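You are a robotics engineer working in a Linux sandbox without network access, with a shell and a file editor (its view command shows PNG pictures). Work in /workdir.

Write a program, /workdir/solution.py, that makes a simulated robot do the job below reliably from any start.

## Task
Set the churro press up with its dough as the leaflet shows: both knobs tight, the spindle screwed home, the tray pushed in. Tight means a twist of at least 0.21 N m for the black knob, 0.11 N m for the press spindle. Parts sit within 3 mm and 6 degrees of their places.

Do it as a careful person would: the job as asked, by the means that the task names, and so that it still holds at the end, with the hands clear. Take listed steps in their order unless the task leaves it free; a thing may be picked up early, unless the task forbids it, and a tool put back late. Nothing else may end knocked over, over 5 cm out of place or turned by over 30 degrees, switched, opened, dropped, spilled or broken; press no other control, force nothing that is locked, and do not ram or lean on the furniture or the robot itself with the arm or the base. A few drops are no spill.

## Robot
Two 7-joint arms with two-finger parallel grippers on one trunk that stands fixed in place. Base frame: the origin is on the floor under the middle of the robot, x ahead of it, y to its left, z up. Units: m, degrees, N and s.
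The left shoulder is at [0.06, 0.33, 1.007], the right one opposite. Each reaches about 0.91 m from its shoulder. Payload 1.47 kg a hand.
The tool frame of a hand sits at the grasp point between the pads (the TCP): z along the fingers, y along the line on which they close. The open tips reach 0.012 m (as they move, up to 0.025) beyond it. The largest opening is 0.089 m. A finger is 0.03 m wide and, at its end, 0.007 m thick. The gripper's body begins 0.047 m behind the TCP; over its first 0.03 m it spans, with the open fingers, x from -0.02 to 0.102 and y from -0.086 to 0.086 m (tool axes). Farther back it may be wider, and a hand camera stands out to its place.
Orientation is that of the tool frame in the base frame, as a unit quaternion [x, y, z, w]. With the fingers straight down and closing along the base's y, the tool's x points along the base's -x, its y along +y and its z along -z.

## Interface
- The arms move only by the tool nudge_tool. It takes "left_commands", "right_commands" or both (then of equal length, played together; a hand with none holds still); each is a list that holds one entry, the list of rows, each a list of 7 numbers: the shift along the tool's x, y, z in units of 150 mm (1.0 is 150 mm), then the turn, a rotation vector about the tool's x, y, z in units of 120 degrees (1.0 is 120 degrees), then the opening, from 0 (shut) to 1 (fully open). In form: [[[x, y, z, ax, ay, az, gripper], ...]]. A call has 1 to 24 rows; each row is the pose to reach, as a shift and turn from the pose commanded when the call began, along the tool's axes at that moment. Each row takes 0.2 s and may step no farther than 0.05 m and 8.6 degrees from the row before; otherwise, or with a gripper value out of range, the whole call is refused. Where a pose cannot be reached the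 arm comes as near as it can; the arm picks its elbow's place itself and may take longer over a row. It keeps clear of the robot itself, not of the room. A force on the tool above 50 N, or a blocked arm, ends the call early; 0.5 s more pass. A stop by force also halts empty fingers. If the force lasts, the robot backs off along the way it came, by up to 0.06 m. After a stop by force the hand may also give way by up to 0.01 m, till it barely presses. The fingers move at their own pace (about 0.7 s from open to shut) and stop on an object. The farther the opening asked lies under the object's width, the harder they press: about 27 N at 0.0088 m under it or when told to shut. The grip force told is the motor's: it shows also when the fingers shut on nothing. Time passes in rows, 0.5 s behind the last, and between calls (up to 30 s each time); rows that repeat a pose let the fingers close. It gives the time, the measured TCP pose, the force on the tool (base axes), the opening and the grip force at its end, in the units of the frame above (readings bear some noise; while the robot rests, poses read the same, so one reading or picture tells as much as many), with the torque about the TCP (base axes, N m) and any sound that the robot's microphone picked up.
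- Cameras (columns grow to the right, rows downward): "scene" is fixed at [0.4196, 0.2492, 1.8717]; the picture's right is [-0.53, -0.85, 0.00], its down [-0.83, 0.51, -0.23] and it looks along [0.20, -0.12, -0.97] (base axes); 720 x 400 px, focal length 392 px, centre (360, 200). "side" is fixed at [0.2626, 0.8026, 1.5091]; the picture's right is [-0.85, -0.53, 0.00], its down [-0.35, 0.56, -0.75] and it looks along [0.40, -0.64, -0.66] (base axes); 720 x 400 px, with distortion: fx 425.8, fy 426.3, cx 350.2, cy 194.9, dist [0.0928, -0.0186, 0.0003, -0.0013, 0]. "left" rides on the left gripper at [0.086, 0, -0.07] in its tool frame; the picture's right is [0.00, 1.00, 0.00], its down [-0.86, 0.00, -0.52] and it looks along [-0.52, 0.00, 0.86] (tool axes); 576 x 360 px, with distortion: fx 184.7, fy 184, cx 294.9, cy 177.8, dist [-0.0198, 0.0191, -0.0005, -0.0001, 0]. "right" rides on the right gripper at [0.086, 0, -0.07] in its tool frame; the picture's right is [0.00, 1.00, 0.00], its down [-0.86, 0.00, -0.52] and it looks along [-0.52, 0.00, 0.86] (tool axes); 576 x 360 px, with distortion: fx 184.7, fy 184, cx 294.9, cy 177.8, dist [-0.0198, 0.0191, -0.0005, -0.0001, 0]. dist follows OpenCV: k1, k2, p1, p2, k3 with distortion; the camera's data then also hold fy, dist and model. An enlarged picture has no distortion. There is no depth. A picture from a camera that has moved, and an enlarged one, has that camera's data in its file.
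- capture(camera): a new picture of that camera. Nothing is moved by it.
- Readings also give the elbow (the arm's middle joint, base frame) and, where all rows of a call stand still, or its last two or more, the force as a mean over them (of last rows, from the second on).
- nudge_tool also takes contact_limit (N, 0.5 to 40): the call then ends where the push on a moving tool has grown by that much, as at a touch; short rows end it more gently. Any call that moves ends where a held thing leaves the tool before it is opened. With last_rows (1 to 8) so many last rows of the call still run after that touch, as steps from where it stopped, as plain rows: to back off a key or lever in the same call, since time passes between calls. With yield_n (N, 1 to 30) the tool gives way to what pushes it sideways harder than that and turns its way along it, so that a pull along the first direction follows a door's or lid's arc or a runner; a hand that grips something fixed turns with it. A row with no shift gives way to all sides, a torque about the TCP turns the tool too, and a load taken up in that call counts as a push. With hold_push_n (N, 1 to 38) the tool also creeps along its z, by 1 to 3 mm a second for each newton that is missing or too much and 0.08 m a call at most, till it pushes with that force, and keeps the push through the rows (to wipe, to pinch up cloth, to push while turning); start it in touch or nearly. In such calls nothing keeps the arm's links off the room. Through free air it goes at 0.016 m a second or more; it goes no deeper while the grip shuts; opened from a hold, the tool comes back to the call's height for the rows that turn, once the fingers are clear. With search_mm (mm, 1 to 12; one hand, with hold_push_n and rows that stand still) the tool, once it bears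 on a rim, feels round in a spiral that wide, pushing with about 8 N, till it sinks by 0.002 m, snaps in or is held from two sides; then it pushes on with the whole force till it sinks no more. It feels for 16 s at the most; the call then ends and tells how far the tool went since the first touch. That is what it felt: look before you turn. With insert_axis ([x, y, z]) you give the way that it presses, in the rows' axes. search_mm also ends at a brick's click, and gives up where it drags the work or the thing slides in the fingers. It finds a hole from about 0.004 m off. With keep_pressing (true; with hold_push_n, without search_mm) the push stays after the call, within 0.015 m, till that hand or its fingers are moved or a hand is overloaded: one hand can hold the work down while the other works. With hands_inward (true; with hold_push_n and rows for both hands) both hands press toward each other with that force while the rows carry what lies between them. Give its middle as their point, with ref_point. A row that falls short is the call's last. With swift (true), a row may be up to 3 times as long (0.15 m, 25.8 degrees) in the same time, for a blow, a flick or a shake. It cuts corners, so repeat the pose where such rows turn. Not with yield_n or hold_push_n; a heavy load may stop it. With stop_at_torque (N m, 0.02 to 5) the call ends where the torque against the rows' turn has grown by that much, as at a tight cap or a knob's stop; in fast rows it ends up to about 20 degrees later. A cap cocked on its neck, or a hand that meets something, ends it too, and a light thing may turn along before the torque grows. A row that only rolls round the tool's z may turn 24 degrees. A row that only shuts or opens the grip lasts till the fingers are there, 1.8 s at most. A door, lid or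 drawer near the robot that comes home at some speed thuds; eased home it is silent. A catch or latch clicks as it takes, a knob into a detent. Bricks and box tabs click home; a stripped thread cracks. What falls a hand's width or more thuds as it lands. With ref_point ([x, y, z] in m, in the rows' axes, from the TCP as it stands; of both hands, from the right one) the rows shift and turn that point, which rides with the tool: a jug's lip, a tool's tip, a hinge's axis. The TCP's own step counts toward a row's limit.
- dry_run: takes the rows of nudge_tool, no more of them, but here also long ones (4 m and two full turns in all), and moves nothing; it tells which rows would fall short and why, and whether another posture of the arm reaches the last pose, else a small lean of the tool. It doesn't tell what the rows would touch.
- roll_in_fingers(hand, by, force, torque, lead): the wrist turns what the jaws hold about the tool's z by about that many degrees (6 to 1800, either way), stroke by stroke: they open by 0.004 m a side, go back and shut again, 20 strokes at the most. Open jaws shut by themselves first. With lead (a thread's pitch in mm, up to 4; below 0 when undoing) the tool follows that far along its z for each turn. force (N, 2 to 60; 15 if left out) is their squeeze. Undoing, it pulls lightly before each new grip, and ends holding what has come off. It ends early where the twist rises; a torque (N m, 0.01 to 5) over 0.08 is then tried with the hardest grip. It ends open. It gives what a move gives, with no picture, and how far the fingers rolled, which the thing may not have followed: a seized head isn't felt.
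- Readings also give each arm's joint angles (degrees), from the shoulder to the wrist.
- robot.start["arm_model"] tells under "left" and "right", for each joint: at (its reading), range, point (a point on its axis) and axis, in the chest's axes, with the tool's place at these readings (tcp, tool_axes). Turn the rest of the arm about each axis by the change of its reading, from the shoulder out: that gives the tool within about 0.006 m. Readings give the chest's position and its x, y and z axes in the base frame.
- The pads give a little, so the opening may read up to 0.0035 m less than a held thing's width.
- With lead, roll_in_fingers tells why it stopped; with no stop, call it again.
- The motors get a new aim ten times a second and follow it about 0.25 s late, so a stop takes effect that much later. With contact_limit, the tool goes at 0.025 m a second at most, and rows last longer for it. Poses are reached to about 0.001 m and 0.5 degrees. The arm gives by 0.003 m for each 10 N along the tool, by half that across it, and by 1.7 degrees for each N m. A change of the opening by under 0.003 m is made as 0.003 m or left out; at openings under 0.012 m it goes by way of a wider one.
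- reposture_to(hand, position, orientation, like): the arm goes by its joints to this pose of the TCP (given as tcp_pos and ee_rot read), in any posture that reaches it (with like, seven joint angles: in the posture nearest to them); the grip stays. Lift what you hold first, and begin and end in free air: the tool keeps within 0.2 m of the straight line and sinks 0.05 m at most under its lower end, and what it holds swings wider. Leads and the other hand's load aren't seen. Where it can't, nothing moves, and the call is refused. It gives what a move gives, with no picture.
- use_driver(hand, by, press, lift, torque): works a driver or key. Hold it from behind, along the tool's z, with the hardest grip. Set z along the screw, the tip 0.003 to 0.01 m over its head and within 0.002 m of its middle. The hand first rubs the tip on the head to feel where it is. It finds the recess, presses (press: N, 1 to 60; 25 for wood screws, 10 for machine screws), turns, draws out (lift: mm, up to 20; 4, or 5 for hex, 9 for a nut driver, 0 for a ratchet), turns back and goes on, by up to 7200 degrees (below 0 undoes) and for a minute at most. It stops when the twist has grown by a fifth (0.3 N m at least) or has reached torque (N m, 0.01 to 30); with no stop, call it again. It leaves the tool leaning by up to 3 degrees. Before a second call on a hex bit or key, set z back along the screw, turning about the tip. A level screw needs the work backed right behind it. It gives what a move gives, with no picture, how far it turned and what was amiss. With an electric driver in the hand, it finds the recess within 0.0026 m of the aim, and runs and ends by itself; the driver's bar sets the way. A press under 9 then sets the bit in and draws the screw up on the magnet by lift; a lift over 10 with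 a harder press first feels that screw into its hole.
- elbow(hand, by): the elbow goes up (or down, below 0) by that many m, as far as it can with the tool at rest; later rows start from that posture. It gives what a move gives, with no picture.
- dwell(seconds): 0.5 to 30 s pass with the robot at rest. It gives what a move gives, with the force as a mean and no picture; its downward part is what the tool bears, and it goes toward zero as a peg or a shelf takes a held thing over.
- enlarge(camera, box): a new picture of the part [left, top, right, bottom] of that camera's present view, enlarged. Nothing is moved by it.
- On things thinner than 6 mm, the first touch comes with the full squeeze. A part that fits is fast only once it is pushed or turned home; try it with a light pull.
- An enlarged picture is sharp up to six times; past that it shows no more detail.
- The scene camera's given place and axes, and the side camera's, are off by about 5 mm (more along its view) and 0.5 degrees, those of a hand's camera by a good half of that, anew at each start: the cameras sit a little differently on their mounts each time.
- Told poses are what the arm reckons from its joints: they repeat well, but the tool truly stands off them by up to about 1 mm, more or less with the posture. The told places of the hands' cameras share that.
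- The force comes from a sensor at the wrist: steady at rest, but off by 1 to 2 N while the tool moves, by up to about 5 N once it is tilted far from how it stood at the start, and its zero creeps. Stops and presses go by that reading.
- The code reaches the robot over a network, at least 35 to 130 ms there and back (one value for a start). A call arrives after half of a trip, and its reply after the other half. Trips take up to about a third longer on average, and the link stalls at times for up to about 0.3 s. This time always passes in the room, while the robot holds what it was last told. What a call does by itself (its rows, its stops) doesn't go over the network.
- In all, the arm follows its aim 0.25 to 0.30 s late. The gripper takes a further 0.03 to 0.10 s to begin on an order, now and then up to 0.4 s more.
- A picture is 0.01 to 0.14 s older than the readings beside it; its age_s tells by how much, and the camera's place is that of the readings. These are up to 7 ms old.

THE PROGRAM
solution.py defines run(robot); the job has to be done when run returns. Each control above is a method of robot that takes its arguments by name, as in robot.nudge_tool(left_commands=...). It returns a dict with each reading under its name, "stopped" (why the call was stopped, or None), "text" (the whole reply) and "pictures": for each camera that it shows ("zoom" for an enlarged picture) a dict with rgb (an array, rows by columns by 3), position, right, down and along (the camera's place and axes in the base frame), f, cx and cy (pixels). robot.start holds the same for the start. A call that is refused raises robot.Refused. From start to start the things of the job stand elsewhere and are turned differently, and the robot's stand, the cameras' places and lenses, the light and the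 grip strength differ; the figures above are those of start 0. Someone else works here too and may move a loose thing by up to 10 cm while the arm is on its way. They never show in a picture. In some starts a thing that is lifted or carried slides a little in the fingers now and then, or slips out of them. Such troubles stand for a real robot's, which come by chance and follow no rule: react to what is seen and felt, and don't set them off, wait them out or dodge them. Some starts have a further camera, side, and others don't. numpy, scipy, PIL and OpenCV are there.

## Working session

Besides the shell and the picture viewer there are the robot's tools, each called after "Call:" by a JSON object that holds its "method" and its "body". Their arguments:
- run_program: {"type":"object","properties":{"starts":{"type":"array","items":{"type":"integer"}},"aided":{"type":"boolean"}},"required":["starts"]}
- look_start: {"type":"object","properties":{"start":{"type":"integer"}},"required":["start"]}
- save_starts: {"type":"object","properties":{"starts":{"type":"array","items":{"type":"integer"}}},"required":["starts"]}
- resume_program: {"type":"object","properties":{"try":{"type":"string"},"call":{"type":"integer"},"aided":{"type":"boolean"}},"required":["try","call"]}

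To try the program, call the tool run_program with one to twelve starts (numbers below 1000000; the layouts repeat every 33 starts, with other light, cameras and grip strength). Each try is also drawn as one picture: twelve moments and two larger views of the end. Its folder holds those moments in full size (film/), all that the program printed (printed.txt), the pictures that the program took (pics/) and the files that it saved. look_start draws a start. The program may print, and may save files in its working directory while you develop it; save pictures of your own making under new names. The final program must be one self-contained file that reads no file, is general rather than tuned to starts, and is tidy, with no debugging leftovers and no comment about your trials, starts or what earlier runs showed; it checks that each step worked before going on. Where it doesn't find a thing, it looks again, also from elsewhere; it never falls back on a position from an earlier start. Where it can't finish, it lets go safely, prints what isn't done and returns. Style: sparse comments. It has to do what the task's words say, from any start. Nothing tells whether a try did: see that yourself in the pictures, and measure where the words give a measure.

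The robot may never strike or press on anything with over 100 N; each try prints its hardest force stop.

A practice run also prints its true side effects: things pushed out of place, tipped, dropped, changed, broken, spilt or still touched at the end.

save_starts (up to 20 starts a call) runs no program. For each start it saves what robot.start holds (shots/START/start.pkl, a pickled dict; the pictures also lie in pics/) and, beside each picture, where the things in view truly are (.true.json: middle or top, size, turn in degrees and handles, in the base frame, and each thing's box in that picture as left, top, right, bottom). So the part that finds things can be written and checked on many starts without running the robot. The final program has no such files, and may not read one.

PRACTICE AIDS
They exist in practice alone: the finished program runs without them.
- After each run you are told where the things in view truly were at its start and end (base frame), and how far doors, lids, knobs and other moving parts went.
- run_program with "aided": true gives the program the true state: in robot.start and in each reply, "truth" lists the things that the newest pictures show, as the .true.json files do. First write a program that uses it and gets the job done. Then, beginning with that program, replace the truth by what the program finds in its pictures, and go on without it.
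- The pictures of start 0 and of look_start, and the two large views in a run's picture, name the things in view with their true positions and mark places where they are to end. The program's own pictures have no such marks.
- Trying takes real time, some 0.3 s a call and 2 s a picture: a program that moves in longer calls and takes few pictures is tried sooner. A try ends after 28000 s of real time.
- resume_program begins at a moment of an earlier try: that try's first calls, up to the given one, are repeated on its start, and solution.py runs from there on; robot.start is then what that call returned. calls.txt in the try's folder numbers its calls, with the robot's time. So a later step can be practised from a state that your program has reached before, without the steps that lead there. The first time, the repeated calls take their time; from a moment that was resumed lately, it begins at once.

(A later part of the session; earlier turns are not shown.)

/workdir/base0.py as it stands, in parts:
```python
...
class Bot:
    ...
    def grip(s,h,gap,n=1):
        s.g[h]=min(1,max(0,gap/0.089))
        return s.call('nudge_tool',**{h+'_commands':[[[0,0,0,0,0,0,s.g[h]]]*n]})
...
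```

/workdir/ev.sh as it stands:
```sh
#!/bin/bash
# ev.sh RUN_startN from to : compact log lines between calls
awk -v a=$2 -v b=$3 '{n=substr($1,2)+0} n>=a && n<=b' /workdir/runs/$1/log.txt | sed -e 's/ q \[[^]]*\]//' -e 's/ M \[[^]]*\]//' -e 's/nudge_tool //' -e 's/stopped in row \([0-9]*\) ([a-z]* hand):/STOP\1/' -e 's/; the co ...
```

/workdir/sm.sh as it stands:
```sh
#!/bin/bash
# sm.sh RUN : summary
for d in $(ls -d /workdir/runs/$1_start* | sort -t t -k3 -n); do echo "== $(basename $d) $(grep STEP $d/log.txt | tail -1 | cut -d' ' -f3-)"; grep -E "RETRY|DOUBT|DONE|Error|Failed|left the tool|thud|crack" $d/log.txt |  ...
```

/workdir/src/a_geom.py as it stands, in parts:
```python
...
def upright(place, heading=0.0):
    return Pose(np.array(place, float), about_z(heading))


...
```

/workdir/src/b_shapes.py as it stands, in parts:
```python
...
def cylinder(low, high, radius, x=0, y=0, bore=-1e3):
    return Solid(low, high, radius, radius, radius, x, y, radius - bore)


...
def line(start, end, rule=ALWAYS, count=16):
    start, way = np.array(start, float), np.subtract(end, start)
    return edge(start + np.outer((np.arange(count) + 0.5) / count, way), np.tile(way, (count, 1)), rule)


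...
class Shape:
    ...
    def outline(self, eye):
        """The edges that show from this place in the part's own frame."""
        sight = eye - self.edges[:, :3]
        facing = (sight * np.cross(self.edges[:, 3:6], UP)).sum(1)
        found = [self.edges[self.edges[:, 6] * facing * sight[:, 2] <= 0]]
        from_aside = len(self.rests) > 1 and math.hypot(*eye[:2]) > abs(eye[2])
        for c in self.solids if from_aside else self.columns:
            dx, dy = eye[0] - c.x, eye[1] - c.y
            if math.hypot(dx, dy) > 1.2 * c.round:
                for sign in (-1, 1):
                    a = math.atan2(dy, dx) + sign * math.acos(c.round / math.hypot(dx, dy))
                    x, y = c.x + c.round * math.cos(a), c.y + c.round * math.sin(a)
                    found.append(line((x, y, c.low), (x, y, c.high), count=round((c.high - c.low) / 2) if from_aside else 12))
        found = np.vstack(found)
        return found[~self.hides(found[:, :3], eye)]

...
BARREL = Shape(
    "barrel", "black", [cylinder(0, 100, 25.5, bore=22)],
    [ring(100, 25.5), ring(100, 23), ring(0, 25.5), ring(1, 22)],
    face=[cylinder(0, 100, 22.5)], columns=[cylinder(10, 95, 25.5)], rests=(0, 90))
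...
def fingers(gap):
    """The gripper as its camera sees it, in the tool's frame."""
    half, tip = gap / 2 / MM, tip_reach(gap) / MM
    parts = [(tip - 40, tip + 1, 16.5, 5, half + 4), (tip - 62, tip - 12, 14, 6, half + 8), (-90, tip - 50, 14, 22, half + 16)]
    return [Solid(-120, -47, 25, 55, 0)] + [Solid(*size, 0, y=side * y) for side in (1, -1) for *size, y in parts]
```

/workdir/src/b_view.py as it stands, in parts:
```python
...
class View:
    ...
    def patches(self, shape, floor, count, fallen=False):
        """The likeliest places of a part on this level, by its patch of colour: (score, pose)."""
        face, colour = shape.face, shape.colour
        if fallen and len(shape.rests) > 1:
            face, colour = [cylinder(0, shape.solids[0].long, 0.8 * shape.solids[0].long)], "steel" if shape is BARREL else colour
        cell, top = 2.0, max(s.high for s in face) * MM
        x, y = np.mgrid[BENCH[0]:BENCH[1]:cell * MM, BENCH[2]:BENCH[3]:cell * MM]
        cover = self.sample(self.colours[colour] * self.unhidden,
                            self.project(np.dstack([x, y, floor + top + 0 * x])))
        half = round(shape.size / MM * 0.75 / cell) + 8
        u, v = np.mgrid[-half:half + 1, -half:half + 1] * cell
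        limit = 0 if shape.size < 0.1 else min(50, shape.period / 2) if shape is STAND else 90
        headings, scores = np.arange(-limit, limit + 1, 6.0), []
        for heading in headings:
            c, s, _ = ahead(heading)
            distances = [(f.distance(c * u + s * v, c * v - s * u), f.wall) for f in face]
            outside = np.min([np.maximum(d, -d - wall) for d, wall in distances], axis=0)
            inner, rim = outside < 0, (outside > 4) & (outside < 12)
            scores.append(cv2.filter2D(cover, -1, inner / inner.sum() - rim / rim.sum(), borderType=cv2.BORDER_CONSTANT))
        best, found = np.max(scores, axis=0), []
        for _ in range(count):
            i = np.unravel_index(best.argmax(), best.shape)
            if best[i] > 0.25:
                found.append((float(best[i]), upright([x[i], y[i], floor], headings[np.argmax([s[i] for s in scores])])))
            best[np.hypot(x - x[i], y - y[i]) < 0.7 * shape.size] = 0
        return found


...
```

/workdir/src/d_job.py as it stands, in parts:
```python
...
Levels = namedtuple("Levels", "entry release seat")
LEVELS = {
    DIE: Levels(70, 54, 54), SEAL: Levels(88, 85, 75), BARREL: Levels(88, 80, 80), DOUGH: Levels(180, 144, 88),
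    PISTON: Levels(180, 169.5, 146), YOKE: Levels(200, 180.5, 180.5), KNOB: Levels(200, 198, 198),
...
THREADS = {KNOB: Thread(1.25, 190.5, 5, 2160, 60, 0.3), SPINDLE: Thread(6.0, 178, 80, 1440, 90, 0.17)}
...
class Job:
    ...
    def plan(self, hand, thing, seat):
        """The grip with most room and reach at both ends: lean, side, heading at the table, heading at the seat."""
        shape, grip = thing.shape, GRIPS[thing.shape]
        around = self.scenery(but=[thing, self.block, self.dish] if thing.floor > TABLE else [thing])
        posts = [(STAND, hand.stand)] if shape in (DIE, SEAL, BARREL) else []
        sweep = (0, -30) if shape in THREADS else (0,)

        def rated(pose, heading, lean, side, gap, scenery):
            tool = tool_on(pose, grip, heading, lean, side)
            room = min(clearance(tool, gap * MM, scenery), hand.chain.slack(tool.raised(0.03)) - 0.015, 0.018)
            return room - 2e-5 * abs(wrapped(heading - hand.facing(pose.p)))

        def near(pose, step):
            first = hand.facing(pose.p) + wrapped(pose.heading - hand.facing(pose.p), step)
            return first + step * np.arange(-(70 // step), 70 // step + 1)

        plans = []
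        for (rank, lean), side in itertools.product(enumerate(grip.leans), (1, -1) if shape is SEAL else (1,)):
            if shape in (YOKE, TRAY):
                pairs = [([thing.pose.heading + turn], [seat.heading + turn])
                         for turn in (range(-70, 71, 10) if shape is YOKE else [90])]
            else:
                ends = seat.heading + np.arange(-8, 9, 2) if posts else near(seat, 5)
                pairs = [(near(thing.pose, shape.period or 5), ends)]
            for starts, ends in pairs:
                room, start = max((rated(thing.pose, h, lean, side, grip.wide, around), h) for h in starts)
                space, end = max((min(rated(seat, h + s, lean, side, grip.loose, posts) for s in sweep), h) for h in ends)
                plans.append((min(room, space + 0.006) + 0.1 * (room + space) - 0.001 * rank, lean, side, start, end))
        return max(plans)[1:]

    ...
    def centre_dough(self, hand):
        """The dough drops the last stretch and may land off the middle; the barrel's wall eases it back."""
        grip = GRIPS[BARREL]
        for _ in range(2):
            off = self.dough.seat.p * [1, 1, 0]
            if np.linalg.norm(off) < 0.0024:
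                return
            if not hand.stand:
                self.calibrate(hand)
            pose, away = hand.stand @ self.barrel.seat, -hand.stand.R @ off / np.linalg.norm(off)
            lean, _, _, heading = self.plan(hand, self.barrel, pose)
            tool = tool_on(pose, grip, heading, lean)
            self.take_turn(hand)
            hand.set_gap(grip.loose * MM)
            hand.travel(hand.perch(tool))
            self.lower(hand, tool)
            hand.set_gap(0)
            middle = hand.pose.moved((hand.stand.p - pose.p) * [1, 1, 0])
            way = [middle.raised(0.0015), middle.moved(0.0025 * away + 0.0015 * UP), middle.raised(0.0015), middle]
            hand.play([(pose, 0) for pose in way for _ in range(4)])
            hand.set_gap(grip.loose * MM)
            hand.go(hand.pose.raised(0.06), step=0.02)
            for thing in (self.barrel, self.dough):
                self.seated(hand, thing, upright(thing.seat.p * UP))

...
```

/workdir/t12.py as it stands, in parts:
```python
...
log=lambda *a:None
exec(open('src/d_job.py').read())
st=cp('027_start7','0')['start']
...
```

```bash
cd /workdir; for d in runs/030_start*; do echo "$(basename $d) $(grep -E 'BEFORE|AFTER' $d/log.txt | cut -d' ' -f2- | tr '\n' ' ' | sed 's/  */ /g')"; done; n=$(grep "STEP 4" runs/030_start5/log.txt | sed 's/\[\([0-9]*\)\].*/\1/'); ./ev.sh 030_start5 $((n+7)) $((n+12)) | grep -v FIT; ./ev.sh 030_start7 44 85 110 | grep -v "FIT.*stand"
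```

```text
030_start11 BEFORE [ 0.59 -0.46 88. ] AFTER [-0.45 0.01 88. ] [ 0.21 -0.14 80. ] 
030_start13 BEFORE [ 0.2 2.56 88. ] AFTER [ 0.08 1.34 88. ] [ 0.57 0.38 80. ] 
030_start14 BEFORE [ 2.71 0.17 88. ] AFTER [ 0.88 0.5 88. ] [ 0.08 0.32 80. ] 
030_start15 BEFORE [ 2.7 -1.65 88. ] AFTER [ 1.13 -0.83 88. ] [ 0.16 -0. 80. ] 
030_start2 BEFORE [ 1.07 -1.96 88. ] AFTER [ 0.22 -0.01 88. ] [-0.02 0.45 80. ] 
030_start5 BEFORE [ 0.34 -2.15 88. ] AFTER [ 0.1 -0.24 88. ] [-0.45 0.55 80. ] 
030_start7 BEFORE [-1.01 1.57 88. ] AFTER [-0.51 1.39 88. ] [ 0.37 0.18 80. ] 
030_start8 BEFORE [ 1.71 -0.78 88. ] AFTER [ 0.89 -0.09 88. ] [ 0.11 0.1 80. ] 
[151] l [659.6 121.3 917.9] F [ 0.2 -0.2 0. ] gap 59.7 0.1 cl4 
[151] T [0.663,0.121,0.811] -47.0 0 [0.794,0.828]
[151] T [0.663,0.121,0.817] -102.0 0 [0.815,0.82]
[151] T [0.663,0.12,0.87] -77.0 0 [0.82,0.92]
[151] T [0.664,0.119,0.857] -76.0 0 [0.828,0.886]
[152] l [660. 120.6 919.8] F [ 0.4 -0.5 2.4] gap 50.2 23.8 
[152] T [0.663,0.121,0.818] -102.0 0 [0.815,0.82]
[152] T [0.663,0.121,0.87] -77.0 1 [0.82,0.921]
[152] T [0.664,0.12,0.857] -76.0 0 [0.828,0.886]
[153] l [659.5 121.4 919.8] F [-0.3 -0.1 2.8] gap 50.2 24.0 
[153] T [0.662,0.121,0.811] -47.0 0 [0.794,0.828]
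[153] T [0.662,0.122,0.818] -102.0 0 [0.815,0.82]
[153] T [0.662,0.122,0.87] -77.0 1 [0.82,0.921]
[153] T [0.663,0.121,0.857] -77.0 0 [0.828,0.886]
[154] l [659.2 121.5 918.5] F [ 0.1 0. -0.1] gap 59.7 0.0 
[154] T [0.662,0.122,0.817] -102.0 0 [0.815,0.82]
[154] T [0.662,0.122,0.87] -77.0 0 [0.82,0.92]
[155] l [659.5 121.3 978.7] F [ 0.1 -0.2 0. ] gap 59.7 0.0 
[44] l [ 723.9 127.7 1060.6] F [-0.8 1. -0.2] gap 52.4 0.1 
[44] T [0.68,0.563,0.742] -90.0 0 [0.74,0.745]
[45] reposture_to l [ 585.5 530.3 1009.6] F [-0.2 0.5 0. ] gap 52.4 0.0 
[47] l [ 586.9 530.1 1010. ] F [-0.1 0.3 -0.3] gap 18.4 0.1 
[48] l [704.3 555.2 999.9] F [ 0.7 -0.4 -0.5] gap 18.4 0.1 
[49] l [704.7 556.1 793.2] F [ 0.6 -0.6 -0.2] gap 18.4 0.1 
[50] FIT f025_seal loose fit match 0.94 [679.82 563.63 739.97] h-0.0 t0.0 d [-1.1 -1.56 0.03]
[51] l [702.8 553.5 780.5] F [ 0.6 -0.7 -0.2] gap 18.4 0.0 
[52] l [703.7 554.9 769.3] F [0.4 0.1 1.1] gap 18.4 0.0 cl5 
[53] FIT f026_seal loose fit match 0.92 [679.76 563.72 740.05] h-0.0 t0.0 d [-0.05 0.09 0.11]
[54] l [703.5 553.9 768.5] F [ 0.6 -0.9 -0.3] gap 5.2 26.2 
[54] T [0.681,0.564,0.743] -90.0 0 [0.74,0.745]
[55] l [702.9 554. 804.1] F [ 0.6 -0.6 -0.7] gap 5.2 26.1 
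[55] T [0.68,0.564,0.778] -91.0 0 [0.776,0.781]
[56] T [0.68,0.564,0.778] -91.0 0 [0.775,0.781]
[56] FIT f027_seal fitted level match 0.95 [679.83 563.85 775.14] h75.3 t0.2 d [ 0.68 0.15 -0.37]
[56] FIT f028_seal fitted refine match 0.95 [680. 563.86 775.51] h75.3 t0.2 d [ 0.85 0.17 -0. ]
[57] l [703.4 553.9 998.8] F [ 0.7 -0.6 -0.6] gap 5.2 26.5 
[57] T [0.681,0.564,0.972] -91.0 0 [0.97,0.975]
[58] l [721.6 105.2 999.4] F [-1. 0.7 -0.1] gap 5.2 26.1 
[58] T [0.732,0.128,0.973] 178.0 1 [0.97,0.976]
[59] FIT f029_seal fitted level match 0.87 [731.5 129.19 971.06] h-15.9 t0.7 d [-0.21 0.59 0.4 ]
[59] FIT f030_seal fitted refine match 0.87 [731.32 129.36 970.66] h-15.9 t0.4 d [-0.39 0.77 -0. ]
[61] l [721.4 104.1 870. ] F [-0.8 0.7 -0.1] gap 5.2 26.5 
[61] T [0.732,0.127,0.844] 178.0 0 [0.841,0.846]
[62] FIT f032_seal fitted level match 0.87 [731.59 128.06 842.28] h-15.9 t0.3 d [ 0.16 -0.46 0.69]
[62] FIT f033_seal fitted refine match 0.81 [731.65 128.27 841.59] h-15.9 t0.4 d [ 0.23 -0.26 -0. ]
[64] l [721.5 104.5 863.5] F [-0.8 0.8 0.1] gap 5.2 26.9 
[64] T [0.732,0.127,0.837] 178.0 0 [0.834,0.84]
[65] l [720.9 103. 859.5] F [-0.9 0.9 -0.1] gap 5.2 26.3 
[65] T [0.731,0.125,0.833] 177.0 0 [0.83,0.836]
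[66] l [720.5 103.5 863.2] F [-0.7 0.9 -0.2] gap 5.2 26.3 
[66] T [0.731,0.126,0.837] 177.0 0 [0.834,0.839]
[67] l [721.3 103.6 859.1] F [-0.8 0.7 0.1] gap 5.2 26.6 
[67] T [0.732,0.126,0.833] 177.0 0 [0.83,0.835]
[68] l [721.6 103.5 856.8] F [-0.8 0.8 0.3] gap 5.2 26.2 cl5 STOP4 
[68] T [0.732,0.126,0.83] 177.0 0 [0.828,0.833]
[69] l [721.8 103.7 874.7] F [-1. 0.6 -0.2] gap 5.2 26.3 
[69] T [0.732,0.126,0.848] 177.0 0 [0.845,0.851]
[70] FIT f035_seal fitted level match 0.87 [731.84 127.5 846.41] h-15.8 t0.5 d [ 0.07 -0.29 0.29]
[70] FIT f036_seal fitted refine match 0.85 [731.84 127.58 846.12] h-15.8 t0.3 d [ 0.07 -0.21 -0. ]
[72] l [720.8 103.9 870.5] F [-1. 0.7 0.1] gap 5.2 26.7 
[72] T [0.732,0.126,0.844] 177.0 1 [0.841,0.847]
[73] FIT f038_seal fitted level match 0.84 [731.25 127.53 842.64] h-15.9 t0.3 d [ 0.03 -0.08 0.73]
[73] FIT f039_seal fitted refine match 0.81 [731.31 127.74 841.91] h-15.9 t0.4 d [0.09 0.13 0. ]
[74] T [0.731,0.126,0.844] 177.0 1 [0.841,0.847]
[75] l [720.7 104.2 863.3] F [-0.7 0.7 0.1] gap 5.2 26.6 
[75] T [0.731,0.127,0.837] 177.0 0 [0.834,0.84]
[76] l [721. 103. 859.3] F [-0.9 0.6 0. ] gap 5.2 26.1 
[77] l [721. 103.1 863. ] F [-0.8 0.8 -0.1] gap 5.2 26.0 
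[77] T [0.732,0.126,0.836] 177.0 0 [0.834,0.839]
[78] l [721.5 104.4 858.8] F [-0.6 0.8 0.1] gap 5.2 26.5 
[78] T [0.732,0.127,0.832] 177.0 0 [0.829,0.835]
[79] l [721.3 104.4 863. ] F [-0.9 0.7 -0.1] gap 5.2 26.7 
[79] T [0.732,0.127,0.836] 177.0 0 [0.834,0.839]
[80] l [720.2 104. 858.6] F [-0.7 0.8 0.1] gap 5.2 26.2 
[80] T [0.731,0.126,0.832] 177.0 0 [0.829,0.835]
[81] l [720.8 104.5 856.7] F [-0.7 0.9 0.5] gap 5.2 26.2 cl5 STOP4 
[81] T [0.731,0.127,0.83] 177.0 0 [0.827,0.833]
[82] l [720.5 104.1 874.4] F [-0.8 0.7 -0.2] gap 5.2 26.7 
[82] T [0.731,0.127,0.848] 177.0 1 [0.845,0.851]
[83] FIT f041_seal fitted level match 0.89 [730.96 127.95 846.68] h-16.0 t0.3 d [ 0.19 -0.09 0.87]
[83] FIT f042_seal fitted refine match 0.75 [730.57 128.21 845.81] h-16.0 t0.2 d [-0.2 0.17 0. ]
[83] FIT f043_seal fitted level match 0.89 [730.96 127.95 846.68] h-16.0 t0.3 d [ 0.19 -0.09 0.87]
[83] FIT f044_seal fitted refine match 0.75 [730.57 128.21 845.81] h-16.0 t0.2 d [-0.2 0.17 0. ]
[85] l [721.6 104.6 871.1] F [-0.7 0.5 0.1] gap 5.2 26.9 
[85] T [0.732,0.127,0.845] 177.0 1 [0.842,0.847]
```

```bash
cd /workdir && python3 - <<'E'
def sub(f,a,b):
    s=open(f).read(); assert s.count(a)==1,(f,a,s.count(a)); open(f,'w').write(s.replace(a,b))
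G,B,V,A,J='src/a_geom.py','src/b_shapes.py','src/b_view.py','src/c_arm.py','src/d_job.py'
sub(J,"SEAL: Levels(88, 85, 75)","SEAL: Levels(88, 87, 75)")
sub(J,"if np.linalg.norm(off) < 0.0024:","if np.linalg.norm(off) < 0.0022:")
sub(B,"""                    found.append(line((x, y, c.low), (x, y, c.high), count=round((c.high - c.low) / 2) if from_aside else 12))
""","""                    count = round((c.high - c.low) / 2) if from_aside else 12
                    found.append(line((x, y, c.low), (x, y, c.high), count=count))
""")
sub(B,"""    parts = [(tip - 40, tip + 1, 16.5, 5, half + 4), (tip - 62, tip - 12, 14, 6, half + 8), (-90, tip - 50, 14, 22, half + 16)]
""","""    parts = [(tip - 40, tip + 1, 16.5, 5, half + 4), (tip - 62, tip - 12, 14, 6, half + 8),
             (-90, tip - 50, 14, 22, half + 16)]
""")
sub(V,"""            face, colour = [cylinder(0, shape.solids[0].long, 0.8 * shape.solids[0].long)], "steel" if shape is BARREL else colour
""","""            face = [cylinder(0, shape.solids[0].long, 0.8 * shape.solids[0].long)]
            colour = "steel" if shape is BARREL else colour
""")
sub(V,"""            scores.append(cv2.filter2D(cover, -1, inner / inner.sum() - rim / rim.sum(), borderType=cv2.BORDER_CONSTANT))
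        best, found = np.max(scores, axis=0), []
        for _ in range(count):
            i = np.unravel_index(best.argmax(), best.shape)
            if best[i] > 0.25:
                found.append((float(best[i]), upright([x[i], y[i], floor], headings[np.argmax([s[i] for s in scores])])))
            best[np.hypot(x - x[i], y - y[i]) < 0.7 * shape.size] = 0
""","""            kernel = inner / inner.sum() - rim / rim.sum()
            scores.append(cv2.filter2D(cover, -1, kernel, borderType=cv2.BORDER_CONSTANT))
        peaks, turns, found = np.max(scores, axis=0), np.argmax(scores, axis=0), []
        for _ in range(count):
            i = np.unravel_index(peaks.argmax(), peaks.shape)
            if peaks[i] > 0.25:
                found.append((float(peaks[i]), upright([x[i], y[i], floor], headings[turns[i]])))
            peaks[np.hypot(x - x[i], y - y[i]) < 0.7 * shape.size] = 0
""")
sub(J,"""                space, end = max((min(rated(seat, h + s, lean, side, grip.loose, posts) for s in sweep), h) for h in ends)
""","""                space, end = max((min(rated(seat, h + turn, lean, side, grip.loose, posts) for turn in turns), h)
                                 for h in ends)
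""")
sub(J,"        sweep = (0, -30) if shape in THREADS else (0,)","        turns = (0, -30) if shape in THREADS else (0,)")
E
awk 'length>120{print FILENAME": "FNR" "length}' src/[a-d]*.py; python3 build.py full.py; python3 -m pyflakes solution.py 2>&1 | head
```

```text
python3.13: No module named pyflakes
```

Call:
{"method": "run_program", "body": {"starts": [6,10,13,14,15,16,17,18,19,20,21,22], "aided": true}}

```text
start 6: the program ran to its end; ended at 1227 s after 732 calls; force stops 0; side effects: none; picture: runs/031_start6/film.png
truly, at the start (base frame, m): press stand middle [0.7, 0.09, 0.84], turned -103.0 degrees; star die middle [0.728, 0.486, 0.771], turned -110.0 degrees; barrel seal middle [0.561, 0.457, 0.742], turned -119.0 degrees; press barrel middle [0.668, 0.267, 0.79], turned -103.0 degrees; chilled dough middle [0.595, -0.319, 0.773], turned -107.0 degrees; press piston middle [0.566, 0.314, 0.755], turned -98.0 degrees; press yoke middle [0.738, -0.253, 0.753], turned -113.0 degrees; catch tray middle [0.756, -0.105, 0.75], turned -83.0 degrees; black knob middle [0.571, -0.103, 0.751], turned -79.0 degrees; black knob middle [0.579, -0.177, 0.751], turned -85.0 degrees; press spindle middle [0.693, 0.392, 0.796], turned -110.0 degrees; parts block middle [0.71, 0.439, 0.755], turned -110.0 degrees
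truly, at the end (base frame, m): press stand middle [0.7, 0.09, 0.84], turned -103.0 degrees; star die middle [0.724, 0.083, 0.811], turned -109.0 degrees; barrel seal middle [0.724, 0.083, 0.817], turned -147.0 degrees; press barrel middle [0.724, 0.083, 0.87], turned -112.0 degrees; chilled dough middle [0.723, 0.084, 0.857], turned -72.0 degrees; press piston middle [0.724, 0.083, 0.901], turned -118.0 degrees; press yoke middle [0.725, 0.084, 0.933], turned -103.0 degrees; catch tray middle [0.696, 0.09, 0.764], turned -103.0 degrees; black knob middle [0.738, 0.144, 0.942], turned -62.0 degrees; black knob middle [0.71, 0.024, 0.942], turned -74.0 degrees; press spindle middle [0.725, 0.084, 0.97], turned -113.0 degrees; dough dish middle [0.595, -0.319, 0.743], turned -107.0 degrees; parts block middle [0.709, 0.439, 0.755], turned -110.0 degrees

start 10: the program ran to its end; ended at 1368 s after 810 calls; force stops 0; side effects: none; picture: runs/031_start10/film.png
truly, at the start (base frame, m): press stand middle [0.655, 0.106, 0.84], turned -65.0 degrees; star die middle [0.723, 0.389, 0.771], turned -105.0 degrees; barrel seal middle [0.679, 0.528, 0.742], turned -66.0 degrees; press barrel middle [0.568, 0.306, 0.79], turned -75.0 degrees; chilled dough middle [0.631, -0.275, 0.773], turned -120.0 degrees; press piston middle [0.576, 0.438, 0.755], turned -95.0 degrees; press yoke middle [0.755, -0.213, 0.753], turned -89.0 degrees; catch tray middle [0.623, -0.107, 0.75], turned -89.0 degrees; black knob middle [0.568, -0.181, 0.751], turned -92.0 degrees; black knob middle [0.618, -0.184, 0.751], turned -90.0 degrees; press spindle middle [0.697, 0.292, 0.796], turned -105.0 degrees; dough dish middle [0.631, -0.275, 0.743], turned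 -120.0 degrees
truly, at the end (base frame, m): press stand middle [0.655, 0.106, 0.84], turned -65.0 degrees; star die middle [0.677, 0.116, 0.811], turned -66.0 degrees; barrel seal middle [0.678, 0.115, 0.817], turned -2.0 degrees; press barrel middle [0.678, 0.116, 0.87], turned -49.0 degrees; chilled dough middle [0.679, 0.116, 0.857], turned -89.0 degrees; press piston middle [0.678, 0.115, 0.901], turned -121.0 degrees; press yoke middle [0.677, 0.117, 0.933], turned -66.0 degrees; catch tray middle [0.651, 0.105, 0.764], turned -65.0 degrees; black knob middle [0.704, 0.06, 0.942], turned -124.0 degrees; black knob middle [0.652, 0.172, 0.942], turned -55.0 degrees; press spindle middle [0.678, 0.117, 0.97], turned -113.0 degrees; dough dish middle [0.631, -0.274, 0.743], turned -120.0 degrees; parts block middle [0.71, 0.34, 0.755], turned -105.0 degrees
Starting this step over: the seal is not where it was.
Starting this step over: the fingers met something on the way to the knob.
Starting this step over: the fingers met something on the way to the knob.
Starting this step over: the fingers met something on the way to the knob.
Starting this step over: the fingers met something on the way to the knob.

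start 13: the program ran to its end; ended at 1204 s after 753 calls; force stops 0; side effects: none; picture: runs/031_start13/film.png
truly, at the start (base frame, m): press stand middle [0.638, 0.104, 0.84], turned -91.0 degrees; star die middle [0.777, 0.473, 0.771], turned -122.0 degrees; barrel seal middle [0.591, 0.496, 0.742], turned -59.0 degrees; press barrel middle [0.573, 0.297, 0.79], turned -120.0 degrees; chilled dough middle [0.582, -0.302, 0.773], turned -82.0 degrees; press piston middle [0.611, 0.405, 0.755], turned -105.0 degrees; press yoke middle [0.779, -0.137, 0.753], turned -81.0 degrees; catch tray middle [0.611, -0.073, 0.75], turned -94.0 degrees; black knob middle [0.544, -0.208, 0.751], turned -87.0 degrees; black knob middle [0.635, -0.194, 0.751], turned -65.0 degrees; press spindle middle [0.725, 0.388, 0.796], turned -122.0 degrees
truly, at the end (base frame, m): press stand middle [0.638, 0.103, 0.84], turned -92.0 degrees; star die middle [0.663, 0.102, 0.811], turned -93.0 degrees; barrel seal middle [0.664, 0.102, 0.817], turned -84.0 degrees; press barrel middle [0.664, 0.101, 0.87], turned -116.0 degrees; chilled dough middle [0.664, 0.102, 0.857], turned -45.0 degrees; press piston middle [0.664, 0.102, 0.901], turned -140.0 degrees; press yoke middle [0.663, 0.103, 0.933], turned -92.0 degrees; catch tray middle [0.634, 0.103, 0.764], turned -92.0 degrees; black knob middle [0.661, 0.041, 0.942], turned -75.0 degrees; black knob middle [0.665, 0.165, 0.942], turned -62.0 degrees; press spindle middle [0.663, 0.103, 0.97], turned -119.0 degrees; dough dish middle [0.582, -0.302, 0.743], turned -82.0 degrees; parts block middle [0.751, 0.431, 0.755], turned -122.0 degrees
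Starting this step over: the yoke is not where it was.

start 14: the program ran to its end; ended at 1163 s after 711 calls; force stops 0; side effects: none; picture: runs/031_start14/film.png
truly, at the start (base frame, m): press stand middle [0.732, 0.11, 0.84], turned -104.0 degrees; star die middle [0.759, 0.454, 0.771], turned -114.0 degrees; barrel seal middle [0.606, 0.5, 0.742], turned -89.0 degrees; press barrel middle [0.572, 0.193, 0.79], turned -64.0 degrees; chilled dough middle [0.627, -0.283, 0.773], turned -62.0 degrees; press piston middle [0.587, 0.343, 0.755], turned -97.0 degrees; press yoke middle [0.776, -0.271, 0.753], turned -111.0 degrees; catch tray middle [0.605, -0.095, 0.75], turned -97.0 degrees; black knob middle [0.582, -0.183, 0.751], turned -77.0 degrees; black knob middle [0.644, -0.183, 0.751], turned -83.0 degrees; press spindle middle [0.718, 0.363, 0.796], turned -114.0 degrees
truly, at the end (base frame, m): press stand middle [0.732, 0.11, 0.84], turned -105.0 degrees; star die middle [0.756, 0.103, 0.811], turned -99.0 degrees; barrel seal middle [0.756, 0.103, 0.817], turned -123.0 degrees; press barrel middle [0.756, 0.104, 0.87], turned -63.0 degrees; chilled dough middle [0.757, 0.103, 0.857], turned -36.0 degrees; press piston middle [0.757, 0.104, 0.901], turned -121.0 degrees; press yoke middle [0.756, 0.104, 0.933], turned -105.0 degrees; catch tray middle [0.728, 0.111, 0.764], turned -105.0 degrees; black knob middle [0.74, 0.044, 0.942], turned -124.0 degrees; black knob middle [0.771, 0.164, 0.942], turned -56.0 degrees; press spindle middle [0.756, 0.104, 0.97], turned -118.0 degrees; dough dish middle [0.627, -0.283, 0.743], turned -62.0 degrees; parts block middle [0.739, 0.409, 0.755], turned -114.0 degrees

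start 15: the program ran to its end; ended at 1197 s after 718 calls; force stops 0; side effects: none; picture: runs/031_start15/film.png
truly, at the start (base frame, m): press stand middle [0.705, 0.133, 0.84], turned -97.0 degrees; star die middle [0.716, 0.485, 0.771], turned -97.0 degrees; barrel seal middle [0.609, 0.51, 0.742], turned -99.0 degrees; press barrel middle [0.593, 0.297, 0.79], turned -84.0 degrees; chilled dough middle [0.59, -0.3, 0.773], turned -98.0 degrees; press piston middle [0.589, 0.418, 0.755], turned -69.0 degrees; press yoke middle [0.712, -0.22, 0.753], turned -84.0 degrees; catch tray middle [0.65, -0.039, 0.75], turned -86.0 degrees; black knob middle [0.579, -0.21, 0.751], turned -116.0 degrees; black knob middle [0.559, -0.135, 0.751], turned -55.0 degrees; press spindle middle [0.703, 0.386, 0.796], turned -97.0 degrees; dough dish middle [0.59, -0.3, 0.743], turned -98.0 degrees
truly, at the end (base frame, m): press stand middle [0.705, 0.132, 0.84], turned -97.0 degrees; star die middle [0.73, 0.129, 0.811], turned -97.0 degrees; barrel seal middle [0.73, 0.129, 0.817], turned -126.0 degrees; press barrel middle [0.73, 0.128, 0.87], turned -85.0 degrees; chilled dough middle [0.731, 0.127, 0.857], turned -65.0 degrees; press piston middle [0.731, 0.128, 0.901], turned -96.0 degrees; press yoke middle [0.729, 0.129, 0.933], turned -97.0 degrees; catch tray middle [0.701, 0.133, 0.764], turned -97.0 degrees; black knob middle [0.738, 0.191, 0.942], turned -177.0 degrees; black knob middle [0.723, 0.068, 0.942], turned -60.0 degrees; press spindle middle [0.73, 0.129, 0.97], turned -114.0 degrees; dough dish middle [0.59, -0.3, 0.743], turned -98.0 degrees; parts block middle [0.709, 0.435, 0.755], turned -97.0 degrees

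start 16: the program ran to its end; ended at 1187 s after 760 calls; force stops 0; side effects: none; picture: runs/031_start16/film.png
truly, at the start (base frame, m): press stand middle [0.677, 0.07, 0.84], turned -90.0 degrees; star die middle [0.693, 0.437, 0.771], turned -58.0 degrees; barrel seal middle [0.585, 0.477, 0.742], turned -90.0 degrees; press barrel middle [0.695, 0.234, 0.79], turned -78.0 degrees; chilled dough middle [0.644, -0.271, 0.773], turned -86.0 degrees; press piston middle [0.583, 0.401, 0.755], turned -119.0 degrees; press yoke middle [0.8, -0.168, 0.753], turned -102.0 degrees; catch tray middle [0.614, -0.107, 0.75], turned -89.0 degrees; black knob middle [0.547, -0.208, 0.751], turned -98.0 degrees; black knob middle [0.681, -0.189, 0.751], turned -111.0 degrees; press spindle middle [0.745, 0.352, 0.796], turned -58.0 degrees; parts block middle [0.719, 0.395, 0.755], turned -58.0 degrees
truly, at the end (base frame, m): press stand middle [0.676, 0.07, 0.84], turned -90.0 degrees; star die middle [0.702, 0.069, 0.811], turned -69.0 degrees; barrel seal middle [0.702, 0.068, 0.817], turned -45.0 degrees; press barrel middle [0.702, 0.07, 0.87], turned -68.0 degrees; chilled dough middle [0.701, 0.071, 0.857], turned -61.0 degrees; press piston middle [0.703, 0.069, 0.901], turned -144.0 degrees; press yoke middle [0.701, 0.07, 0.933], turned -90.0 degrees; catch tray middle [0.672, 0.071, 0.764], turned -90.0 degrees; black knob middle [0.701, 0.008, 0.942], turned -65.0 degrees; black knob middle [0.702, 0.132, 0.942], turned 177.0 degrees; press spindle middle [0.701, 0.07, 0.97], turned -70.0 degrees; dough dish middle [0.644, -0.271, 0.743], turned -86.0 degrees; parts block middle [0.719, 0.395, 0.755], turned -58.0 degrees
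Starting this step over: the tray sticks short of the backstop.

start 17: the program ran to its end; ended at 347 s after 253 calls; force stops 0; side effects: none; picture: runs/031_start17/film.png
truly, at the start (base frame, m): press stand middle [0.66, 0.147, 0.84], turned -90.0 degrees; star die middle [0.716, 0.416, 0.771], turned -89.0 degrees; barrel seal middle [0.686, 0.52, 0.742], turned -80.0 degrees; press barrel middle [0.558, 0.314, 0.79], turned -60.0 degrees; chilled dough middle [0.619, -0.282, 0.773], turned -121.0 degrees; press piston middle [0.581, 0.436, 0.755], turned -102.0 degrees; press yoke middle [0.768, -0.239, 0.753], turned -62.0 degrees; catch tray middle [0.677, -0.01, 0.75], turned -97.0 degrees; black knob middle [0.616, -0.111, 0.751], turned -107.0 degrees; black knob middle [0.552, -0.147, 0.751], turned -90.0 degrees; press spindle middle [0.718, 0.316, 0.796], turned -89.0 degrees; dough dish middle [0.619, -0.282, 0.743], turned -121.0 degrees
truly, at the end (base frame, m): press stand middle [0.66, 0.146, 0.84], turned -90.0 degrees; star die middle [0.684, 0.147, 0.811], turned -94.0 degrees; barrel seal middle [0.685, 0.147, 0.817], turned 61.0 degrees; press barrel middle [0.685, 0.147, 0.87], turned -59.0 degrees; chilled dough middle [0.685, 0.146, 0.857], turned -87.0 degrees; press piston middle [0.686, 0.147, 0.901], turned -126.0 degrees; press yoke middle [0.767, -0.241, 0.753], turned -65.0 degrees; catch tray middle [0.677, -0.01, 0.75], turned -97.0 degrees; black knob middle [0.616, -0.111, 0.751], turned -107.0 degrees; black knob middle [0.552, -0.147, 0.751], turned -90.0 degrees; press spindle middle [0.718, 0.316, 0.796], turned -89.0 degrees; parts block middle [0.717, 0.366, 0.755], turned -89.0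 degrees; dough dish middle [0.619, -0.283, 0.743], turned -121.0 degrees
Starting this step over: the left hand did not get there (stopped in row 9 (left hand): the held thing left the tool; the commanded pose is now the measured one).
Starting this step over: the barrel is not where it was.
Starting this step over: the right hand did not get there (stopped in row 4 (right hand): the held thing left the tool; the commanded pose is now the measured one).

start 18: the program ran to its end; ended at 1232 s after 740 calls; force stops 0; side effects: none; picture: runs/031_start18/film.png
truly, at the start (base frame, m): press stand middle [0.698, 0.092, 0.84], turned -103.0 degrees; star die middle [0.759, 0.43, 0.771], turned -121.0 degrees; barrel seal middle [0.615, 0.556, 0.742], turned -75.0 degrees; press barrel middle [0.576, 0.33, 0.79], turned -79.0 degrees; chilled dough middle [0.659, -0.344, 0.773], turned -125.0 degrees; press piston middle [0.578, 0.426, 0.755], turned -94.0 degrees; press yoke middle [0.806, -0.161, 0.753], turned -94.0 degrees; catch tray middle [0.661, -0.087, 0.75], turned -87.0 degrees; black knob middle [0.544, -0.227, 0.751], turned -119.0 degrees; black knob middle [0.681, -0.233, 0.751], turned -69.0 degrees; press spindle middle [0.707, 0.345, 0.796], turned -121.0 degrees; parts block middle [0.733, 0.387, 0.755], turned -121.0 degrees
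truly, at the end (base frame, m): press stand middle [0.698, 0.092, 0.84], turned -104.0 degrees; star die middle [0.722, 0.087, 0.811], turned -104.0 degrees; barrel seal middle [0.722, 0.087, 0.817], turned -117.0 degrees; press barrel middle [0.722, 0.086, 0.87], turned -92.0 degrees; chilled dough middle [0.723, 0.086, 0.857], turned -95.0 degrees; press piston middle [0.722, 0.086, 0.901], turned -120.0 degrees; press yoke middle [0.722, 0.087, 0.933], turned -103.0 degrees; catch tray middle [0.694, 0.094, 0.764], turned -104.0 degrees; black knob middle [0.708, 0.026, 0.942], turned -127.0 degrees; black knob middle [0.737, 0.147, 0.942], turned -70.0 degrees; press spindle middle [0.723, 0.087, 0.97], turned -116.0 degrees; dough dish middle [0.659, -0.344, 0.743], turned -125.0 degrees; parts block middle [0.732, 0.387, 0.755], turned -121.0 degrees

start 19: the program ran to its end; ended at 1221 s after 747 calls; force stops 0; side effects: none; picture: runs/031_start19/film.png
truly, at the start (base frame, m): press stand middle [0.709, 0.08, 0.84], turned -91.0 degrees; star die middle [0.716, 0.399, 0.771], turned -79.0 degrees; barrel seal middle [0.68, 0.532, 0.742], turned -112.0 degrees; press barrel middle [0.593, 0.287, 0.79], turned -97.0 degrees; chilled dough middle [0.668, -0.306, 0.773], turned -94.0 degrees; press piston middle [0.582, 0.401, 0.755], turned -85.0 degrees; press yoke middle [0.823, -0.202, 0.753], turned -89.0 degrees; catch tray middle [0.636, -0.103, 0.75], turned -86.0 degrees; black knob middle [0.563, -0.202, 0.751], turned -90.0 degrees; black knob middle [0.74, -0.201, 0.751], turned -66.0 degrees; press spindle middle [0.735, 0.301, 0.796], turned -79.0 degrees
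truly, at the end (base frame, m): press stand middle [0.708, 0.08, 0.84], turned -91.0 degrees; star die middle [0.733, 0.08, 0.811], turned -85.0 degrees; barrel seal middle [0.734, 0.08, 0.817], turned -133.0 degrees; press barrel middle [0.734, 0.08, 0.87], turned -94.0 degrees; chilled dough middle [0.735, 0.079, 0.857], turned -70.0 degrees; press piston middle [0.734, 0.08, 0.901], turned -121.0 degrees; press yoke middle [0.733, 0.079, 0.933], turned -91.0 degrees; catch tray middle [0.704, 0.078, 0.764], turned -91.0 degrees; black knob middle [0.735, 0.141, 0.942], turned -64.0 degrees; black knob middle [0.732, 0.017, 0.942], turned -73.0 degrees; press spindle middle [0.734, 0.079, 0.97], turned -73.0 degrees; dough dish middle [0.668, -0.306, 0.743], turned -94.0 degrees; parts block middle [0.725, 0.35, 0.755], turned -78.0 degrees

start 20: the program ran to its end; ended at 1168 s after 729 calls; force stops 0; side effects: none; picture: runs/031_start20/film.png
truly, at the start (base frame, m): press stand middle [0.646, 0.13, 0.84], turned -91.0 degrees; star die middle [0.718, 0.392, 0.771], turned -93.0 degrees; barrel seal middle [0.632, 0.564, 0.742], turned -65.0 degrees; press barrel middle [0.568, 0.301, 0.79], turned -84.0 degrees; chilled dough middle [0.584, -0.296, 0.773], turned -107.0 degrees; press piston middle [0.572, 0.405, 0.755], turned -66.0 degrees; press yoke middle [0.78, -0.173, 0.753], turned -98.0 degrees; catch tray middle [0.619, -0.08, 0.75], turned -118.0 degrees; black knob middle [0.551, -0.186, 0.751], turned -70.0 degrees; black knob middle [0.703, -0.2, 0.751], turned -100.0 degrees; press spindle middle [0.712, 0.292, 0.796], turned -93.0 degrees; dough dish middle [0.584, -0.296, 0.743], turned -107.0 degrees
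truly, at the end (base frame, m): press stand middle [0.646, 0.13, 0.84], turned -91.0 degrees; star die middle [0.671, 0.129, 0.811], turned -95.0 degrees; barrel seal middle [0.672, 0.128, 0.817], turned -91.0 degrees; press barrel middle [0.671, 0.129, 0.87], turned -80.0 degrees; chilled dough middle [0.672, 0.13, 0.857], turned -73.0 degrees; press piston middle [0.672, 0.129, 0.901], turned -94.0 degrees; press yoke middle [0.671, 0.13, 0.933], turned -90.0 degrees; catch tray middle [0.642, 0.129, 0.764], turned -91.0 degrees; black knob middle [0.67, 0.067, 0.942], turned -58.0 degrees; black knob middle [0.672, 0.191, 0.942], turned -57.0 degrees; press spindle middle [0.671, 0.13, 0.97], turned -106.0 degrees; dough dish middle [0.584, -0.296, 0.743], turned -107.0 degrees; parts block middle [0.715, 0.342, 0.755], turned -93.0 degrees

start 21: the program ran to its end; ended at 1228 s after 788 calls; force stops 0; side effects: none; picture: runs/031_start21/film.png
truly, at the start (base frame, m): press stand middle [0.649, 0.11, 0.84], turned -69.0 degrees; star die middle [0.74, 0.488, 0.771], turned -105.0 degrees; barrel seal middle [0.562, 0.464, 0.742], turned -80.0 degrees; press barrel middle [0.61, 0.268, 0.79], turned -85.0 degrees; chilled dough middle [0.598, -0.329, 0.773], turned -118.0 degrees; press piston middle [0.621, 0.395, 0.755], turned -87.0 degrees; press yoke middle [0.835, -0.233, 0.753], turned -75.0 degrees; catch tray middle [0.626, -0.085, 0.75], turned -107.0 degrees; black knob middle [0.537, -0.186, 0.751], turned -76.0 degrees; black knob middle [0.721, -0.232, 0.751], turned -75.0 degrees; press spindle middle [0.715, 0.391, 0.796], turned -105.0 degrees
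truly, at the end (base frame, m): press stand middle [0.649, 0.11, 0.84], turned -69.0 degrees; star die middle [0.673, 0.119, 0.811], turned -68.0 degrees; barrel seal middle [0.673, 0.119, 0.817], turned -82.0 degrees; press barrel middle [0.672, 0.118, 0.87], turned -58.0 degrees; chilled dough middle [0.674, 0.119, 0.857], turned -85.0 degrees; press piston middle [0.672, 0.119, 0.901], turned -111.0 degrees; press yoke middle [0.672, 0.119, 0.933], turned -69.0 degrees; catch tray middle [0.645, 0.109, 0.764], turned -69.0 degrees; black knob middle [0.65, 0.177, 0.942], turned -59.0 degrees; black knob middle [0.695, 0.061, 0.942], turned -62.0 degrees; press spindle middle [0.672, 0.119, 0.97], turned -116.0 degrees; dough dish middle [0.598, -0.33, 0.743], turned -118.0 degrees; parts block middle [0.727, 0.44, 0.755], turned -105.0 degrees
Starting this step over: the seal does not go into its place.
Starting this step over: the seal is not seen in its place.

start 22: the program ran to its end; ended at 1408 s after 959 calls; force stops 1, the hardest at 50 N; side effects: none; picture: runs/031_start22/film.png
truly, at the start (base frame, m): press stand middle [0.634, 0.106, 0.84], turned -68.0 degrees; star die middle [0.747, 0.449, 0.771], turned -111.0 degrees; barrel seal middle [0.609, 0.562, 0.742], turned -81.0 degrees; press barrel middle [0.562, 0.318, 0.79], turned -115.0 degrees; chilled dough middle [0.661, -0.317, 0.773], turned -67.0 degrees; press piston middle [0.59, 0.436, 0.755], turned -109.0 degrees; press yoke middle [0.805, -0.274, 0.753], turned -109.0 degrees; catch tray middle [0.73, -0.11, 0.75], turned -87.0 degrees; black knob middle [0.582, -0.135, 0.751], turned -80.0 degrees; black knob middle [0.603, -0.06, 0.751],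 turned -58.0 degrees; press spindle middle [0.71, 0.356, 0.796], turned -111.0 degrees; parts block middle [0.729, 0.403, 0.755], turned -111.0 degrees
truly, at the end (base frame, m): press stand middle [0.634, 0.106, 0.84], turned -69.0 degrees; star die middle [0.657, 0.115, 0.811], turned -69.0 degrees; barrel seal middle [0.657, 0.115, 0.817], turned -88.0 degrees; press barrel middle [0.657, 0.115, 0.87], turned -83.0 degrees; chilled dough middle [0.658, 0.114, 0.857], turned -28.0 degrees; press piston middle [0.658, 0.115, 0.901], turned -150.0 degrees; press yoke middle [0.657, 0.115, 0.933], turned -69.0 degrees; catch tray middle [0.63, 0.105, 0.764], turned -69.0 degrees; black knob middle [0.634, 0.172, 0.942], turned -52.0 degrees; black knob middle [0.68, 0.057, 0.942], turned -66.0 degrees; press spindle middle [0.657, 0.115, 0.97], turned -116.0 degrees; dough dish middle [0.661, -0.317, 0.743], turned -67.0 degrees; parts block middle [0.728, 0.403, 0.755], turned -111.0 degrees
Starting this step over: the barrel is not where it was.
Starting this step over: the knob does not follow the fingers.
```

```bash
cd /workdir; ./sm.sh 031 130 8; echo; tail -22 runs/031_start17/log.txt | grep -v TRUTH | sed -e 's/ q \[[^]]*\]//' -e 's/ M \[[^]]*\]//' | cut -c1-140; grep -E "LEAD|TURN" runs/031_start17/log.txt
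```

```text
== 031_start6 13 push the tray in 1176.4 393.2
[732] DONE
== 031_start10 13 push the tray in 1324.8 504.0
[50] RETRY Starting this step over: the seal is not where it was.
[239] RETRY Starting this step over: the fingers met something on the way to the knob.
[249] RETRY Starting this step over: the fingers met something on the way to the knob.
[265] RETRY Starting this step over: the fingers met something on the way to the knob.
[281] RETRY Starting this step over: the fingers met something on the way to the knob.
[810] DONE
== 031_start13 13 push the tray in 1159.8 375.6
[197] RETRY Starting this step over: the yoke is not where it was.
[753] DONE
== 031_start14 13 push the tray in 1120.0 358.8
[711] DONE
== 031_start15 13 push the tray in 1148.8 379.4
[718] DONE
== 031_start16 13 push the tray in 1085.5 343.1
[717] RETRY Starting this step over: the tray sticks short of the backstop.
[760] DONE
== 031_start17   log('STEP',i,name,job.left.state.get('clock'),job.right.state.get('clock')); job.persist(step); checkpoint(job,str(i))
[59] nudge_tool l [663.7 505.3 996.3] gap 0.0 21.1  stopped in row 9 (left hand): the held thing left the tool; the commanded pose
[59] RETRY Starting this step over: the left hand did not get there (stopped in row 9 (left hand): the held thing left the tool; t
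[106] RETRY Starting this step over: the barrel is not where it was.
[234] nudge_tool r [ 766.5 -240.8  894.3] gap 0.0 22.5  stopped in row 4 (right hand): the held thing left the tool; the commanded
[234] RETRY Starting this step over: the right hand did not get there (stopped in row 4 (right hand): the held thing left the tool
    raise Failed(f"the {shape.name} is nowhere to be seen")
<run_path>.Failed: the yoke is nowhere to be seen
== 031_start18 13 push the tray in 1180.3 390.0
[740] DONE
== 031_start19 13 push the tray in 1178.4 380.1
[747] DONE
== 031_start20 13 push the tray in 1116.2 367.4
[729] DONE
== 031_start21 13 push the tray in 1183.8 434.3
[101] RETRY Starting this step over: the seal does not go into its place.
[137] RETRY Starting this step over: the seal is not seen in its place.
[788] DONE
== 031_start22 13 push the tray in 1359.8 373.8
[80] RETRY Starting this step over: the barrel is not where it was.
[778] RETRY Starting this step over: the knob does not follow the fingers.
[959] DONE

[253] Traceback (most recent call last):
  File "solution.py", line 1552, in run
    log('STEP',i,name,job.left.state.get('clock'),job.right.state.get('clock')); job.persist(step); checkpoint(job,str(i))
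                                                                                 ~~~~~~~~~~~^^^^^^
  File "solution.py", line 1439, in persist
    return step()
  File "solution.py", line 1525, in g
    return method(s, hand, thing, *a, **k)
  File "solution.py", line 1268, in fit_part
    held, heading = self.take(hand, thing, seat)
                    ~~~~~~~~~^^^^^^^^^^^^^^^^^^^
  File "solution.py", line 1525, in g
    return method(s, hand, thing, *a, **k)
  File "solution.py", line 1129, in take
    self.recover(hand, thing)
    ~~~~~~~~~~~~^^^^^^^^^^^^^
  File "solution.py", line 1015, in recover
    pose = self.search(hand, thing)
  File "solution.py", line 949, in search
    raise Failed(f"the {shape.name} is nowhere to be seen")
<run_path>.Failed: the yoke is nowhere to be seen

[69] LEAD 0.98 [659.32 481.01 740.43] h0.0 t0.9
```

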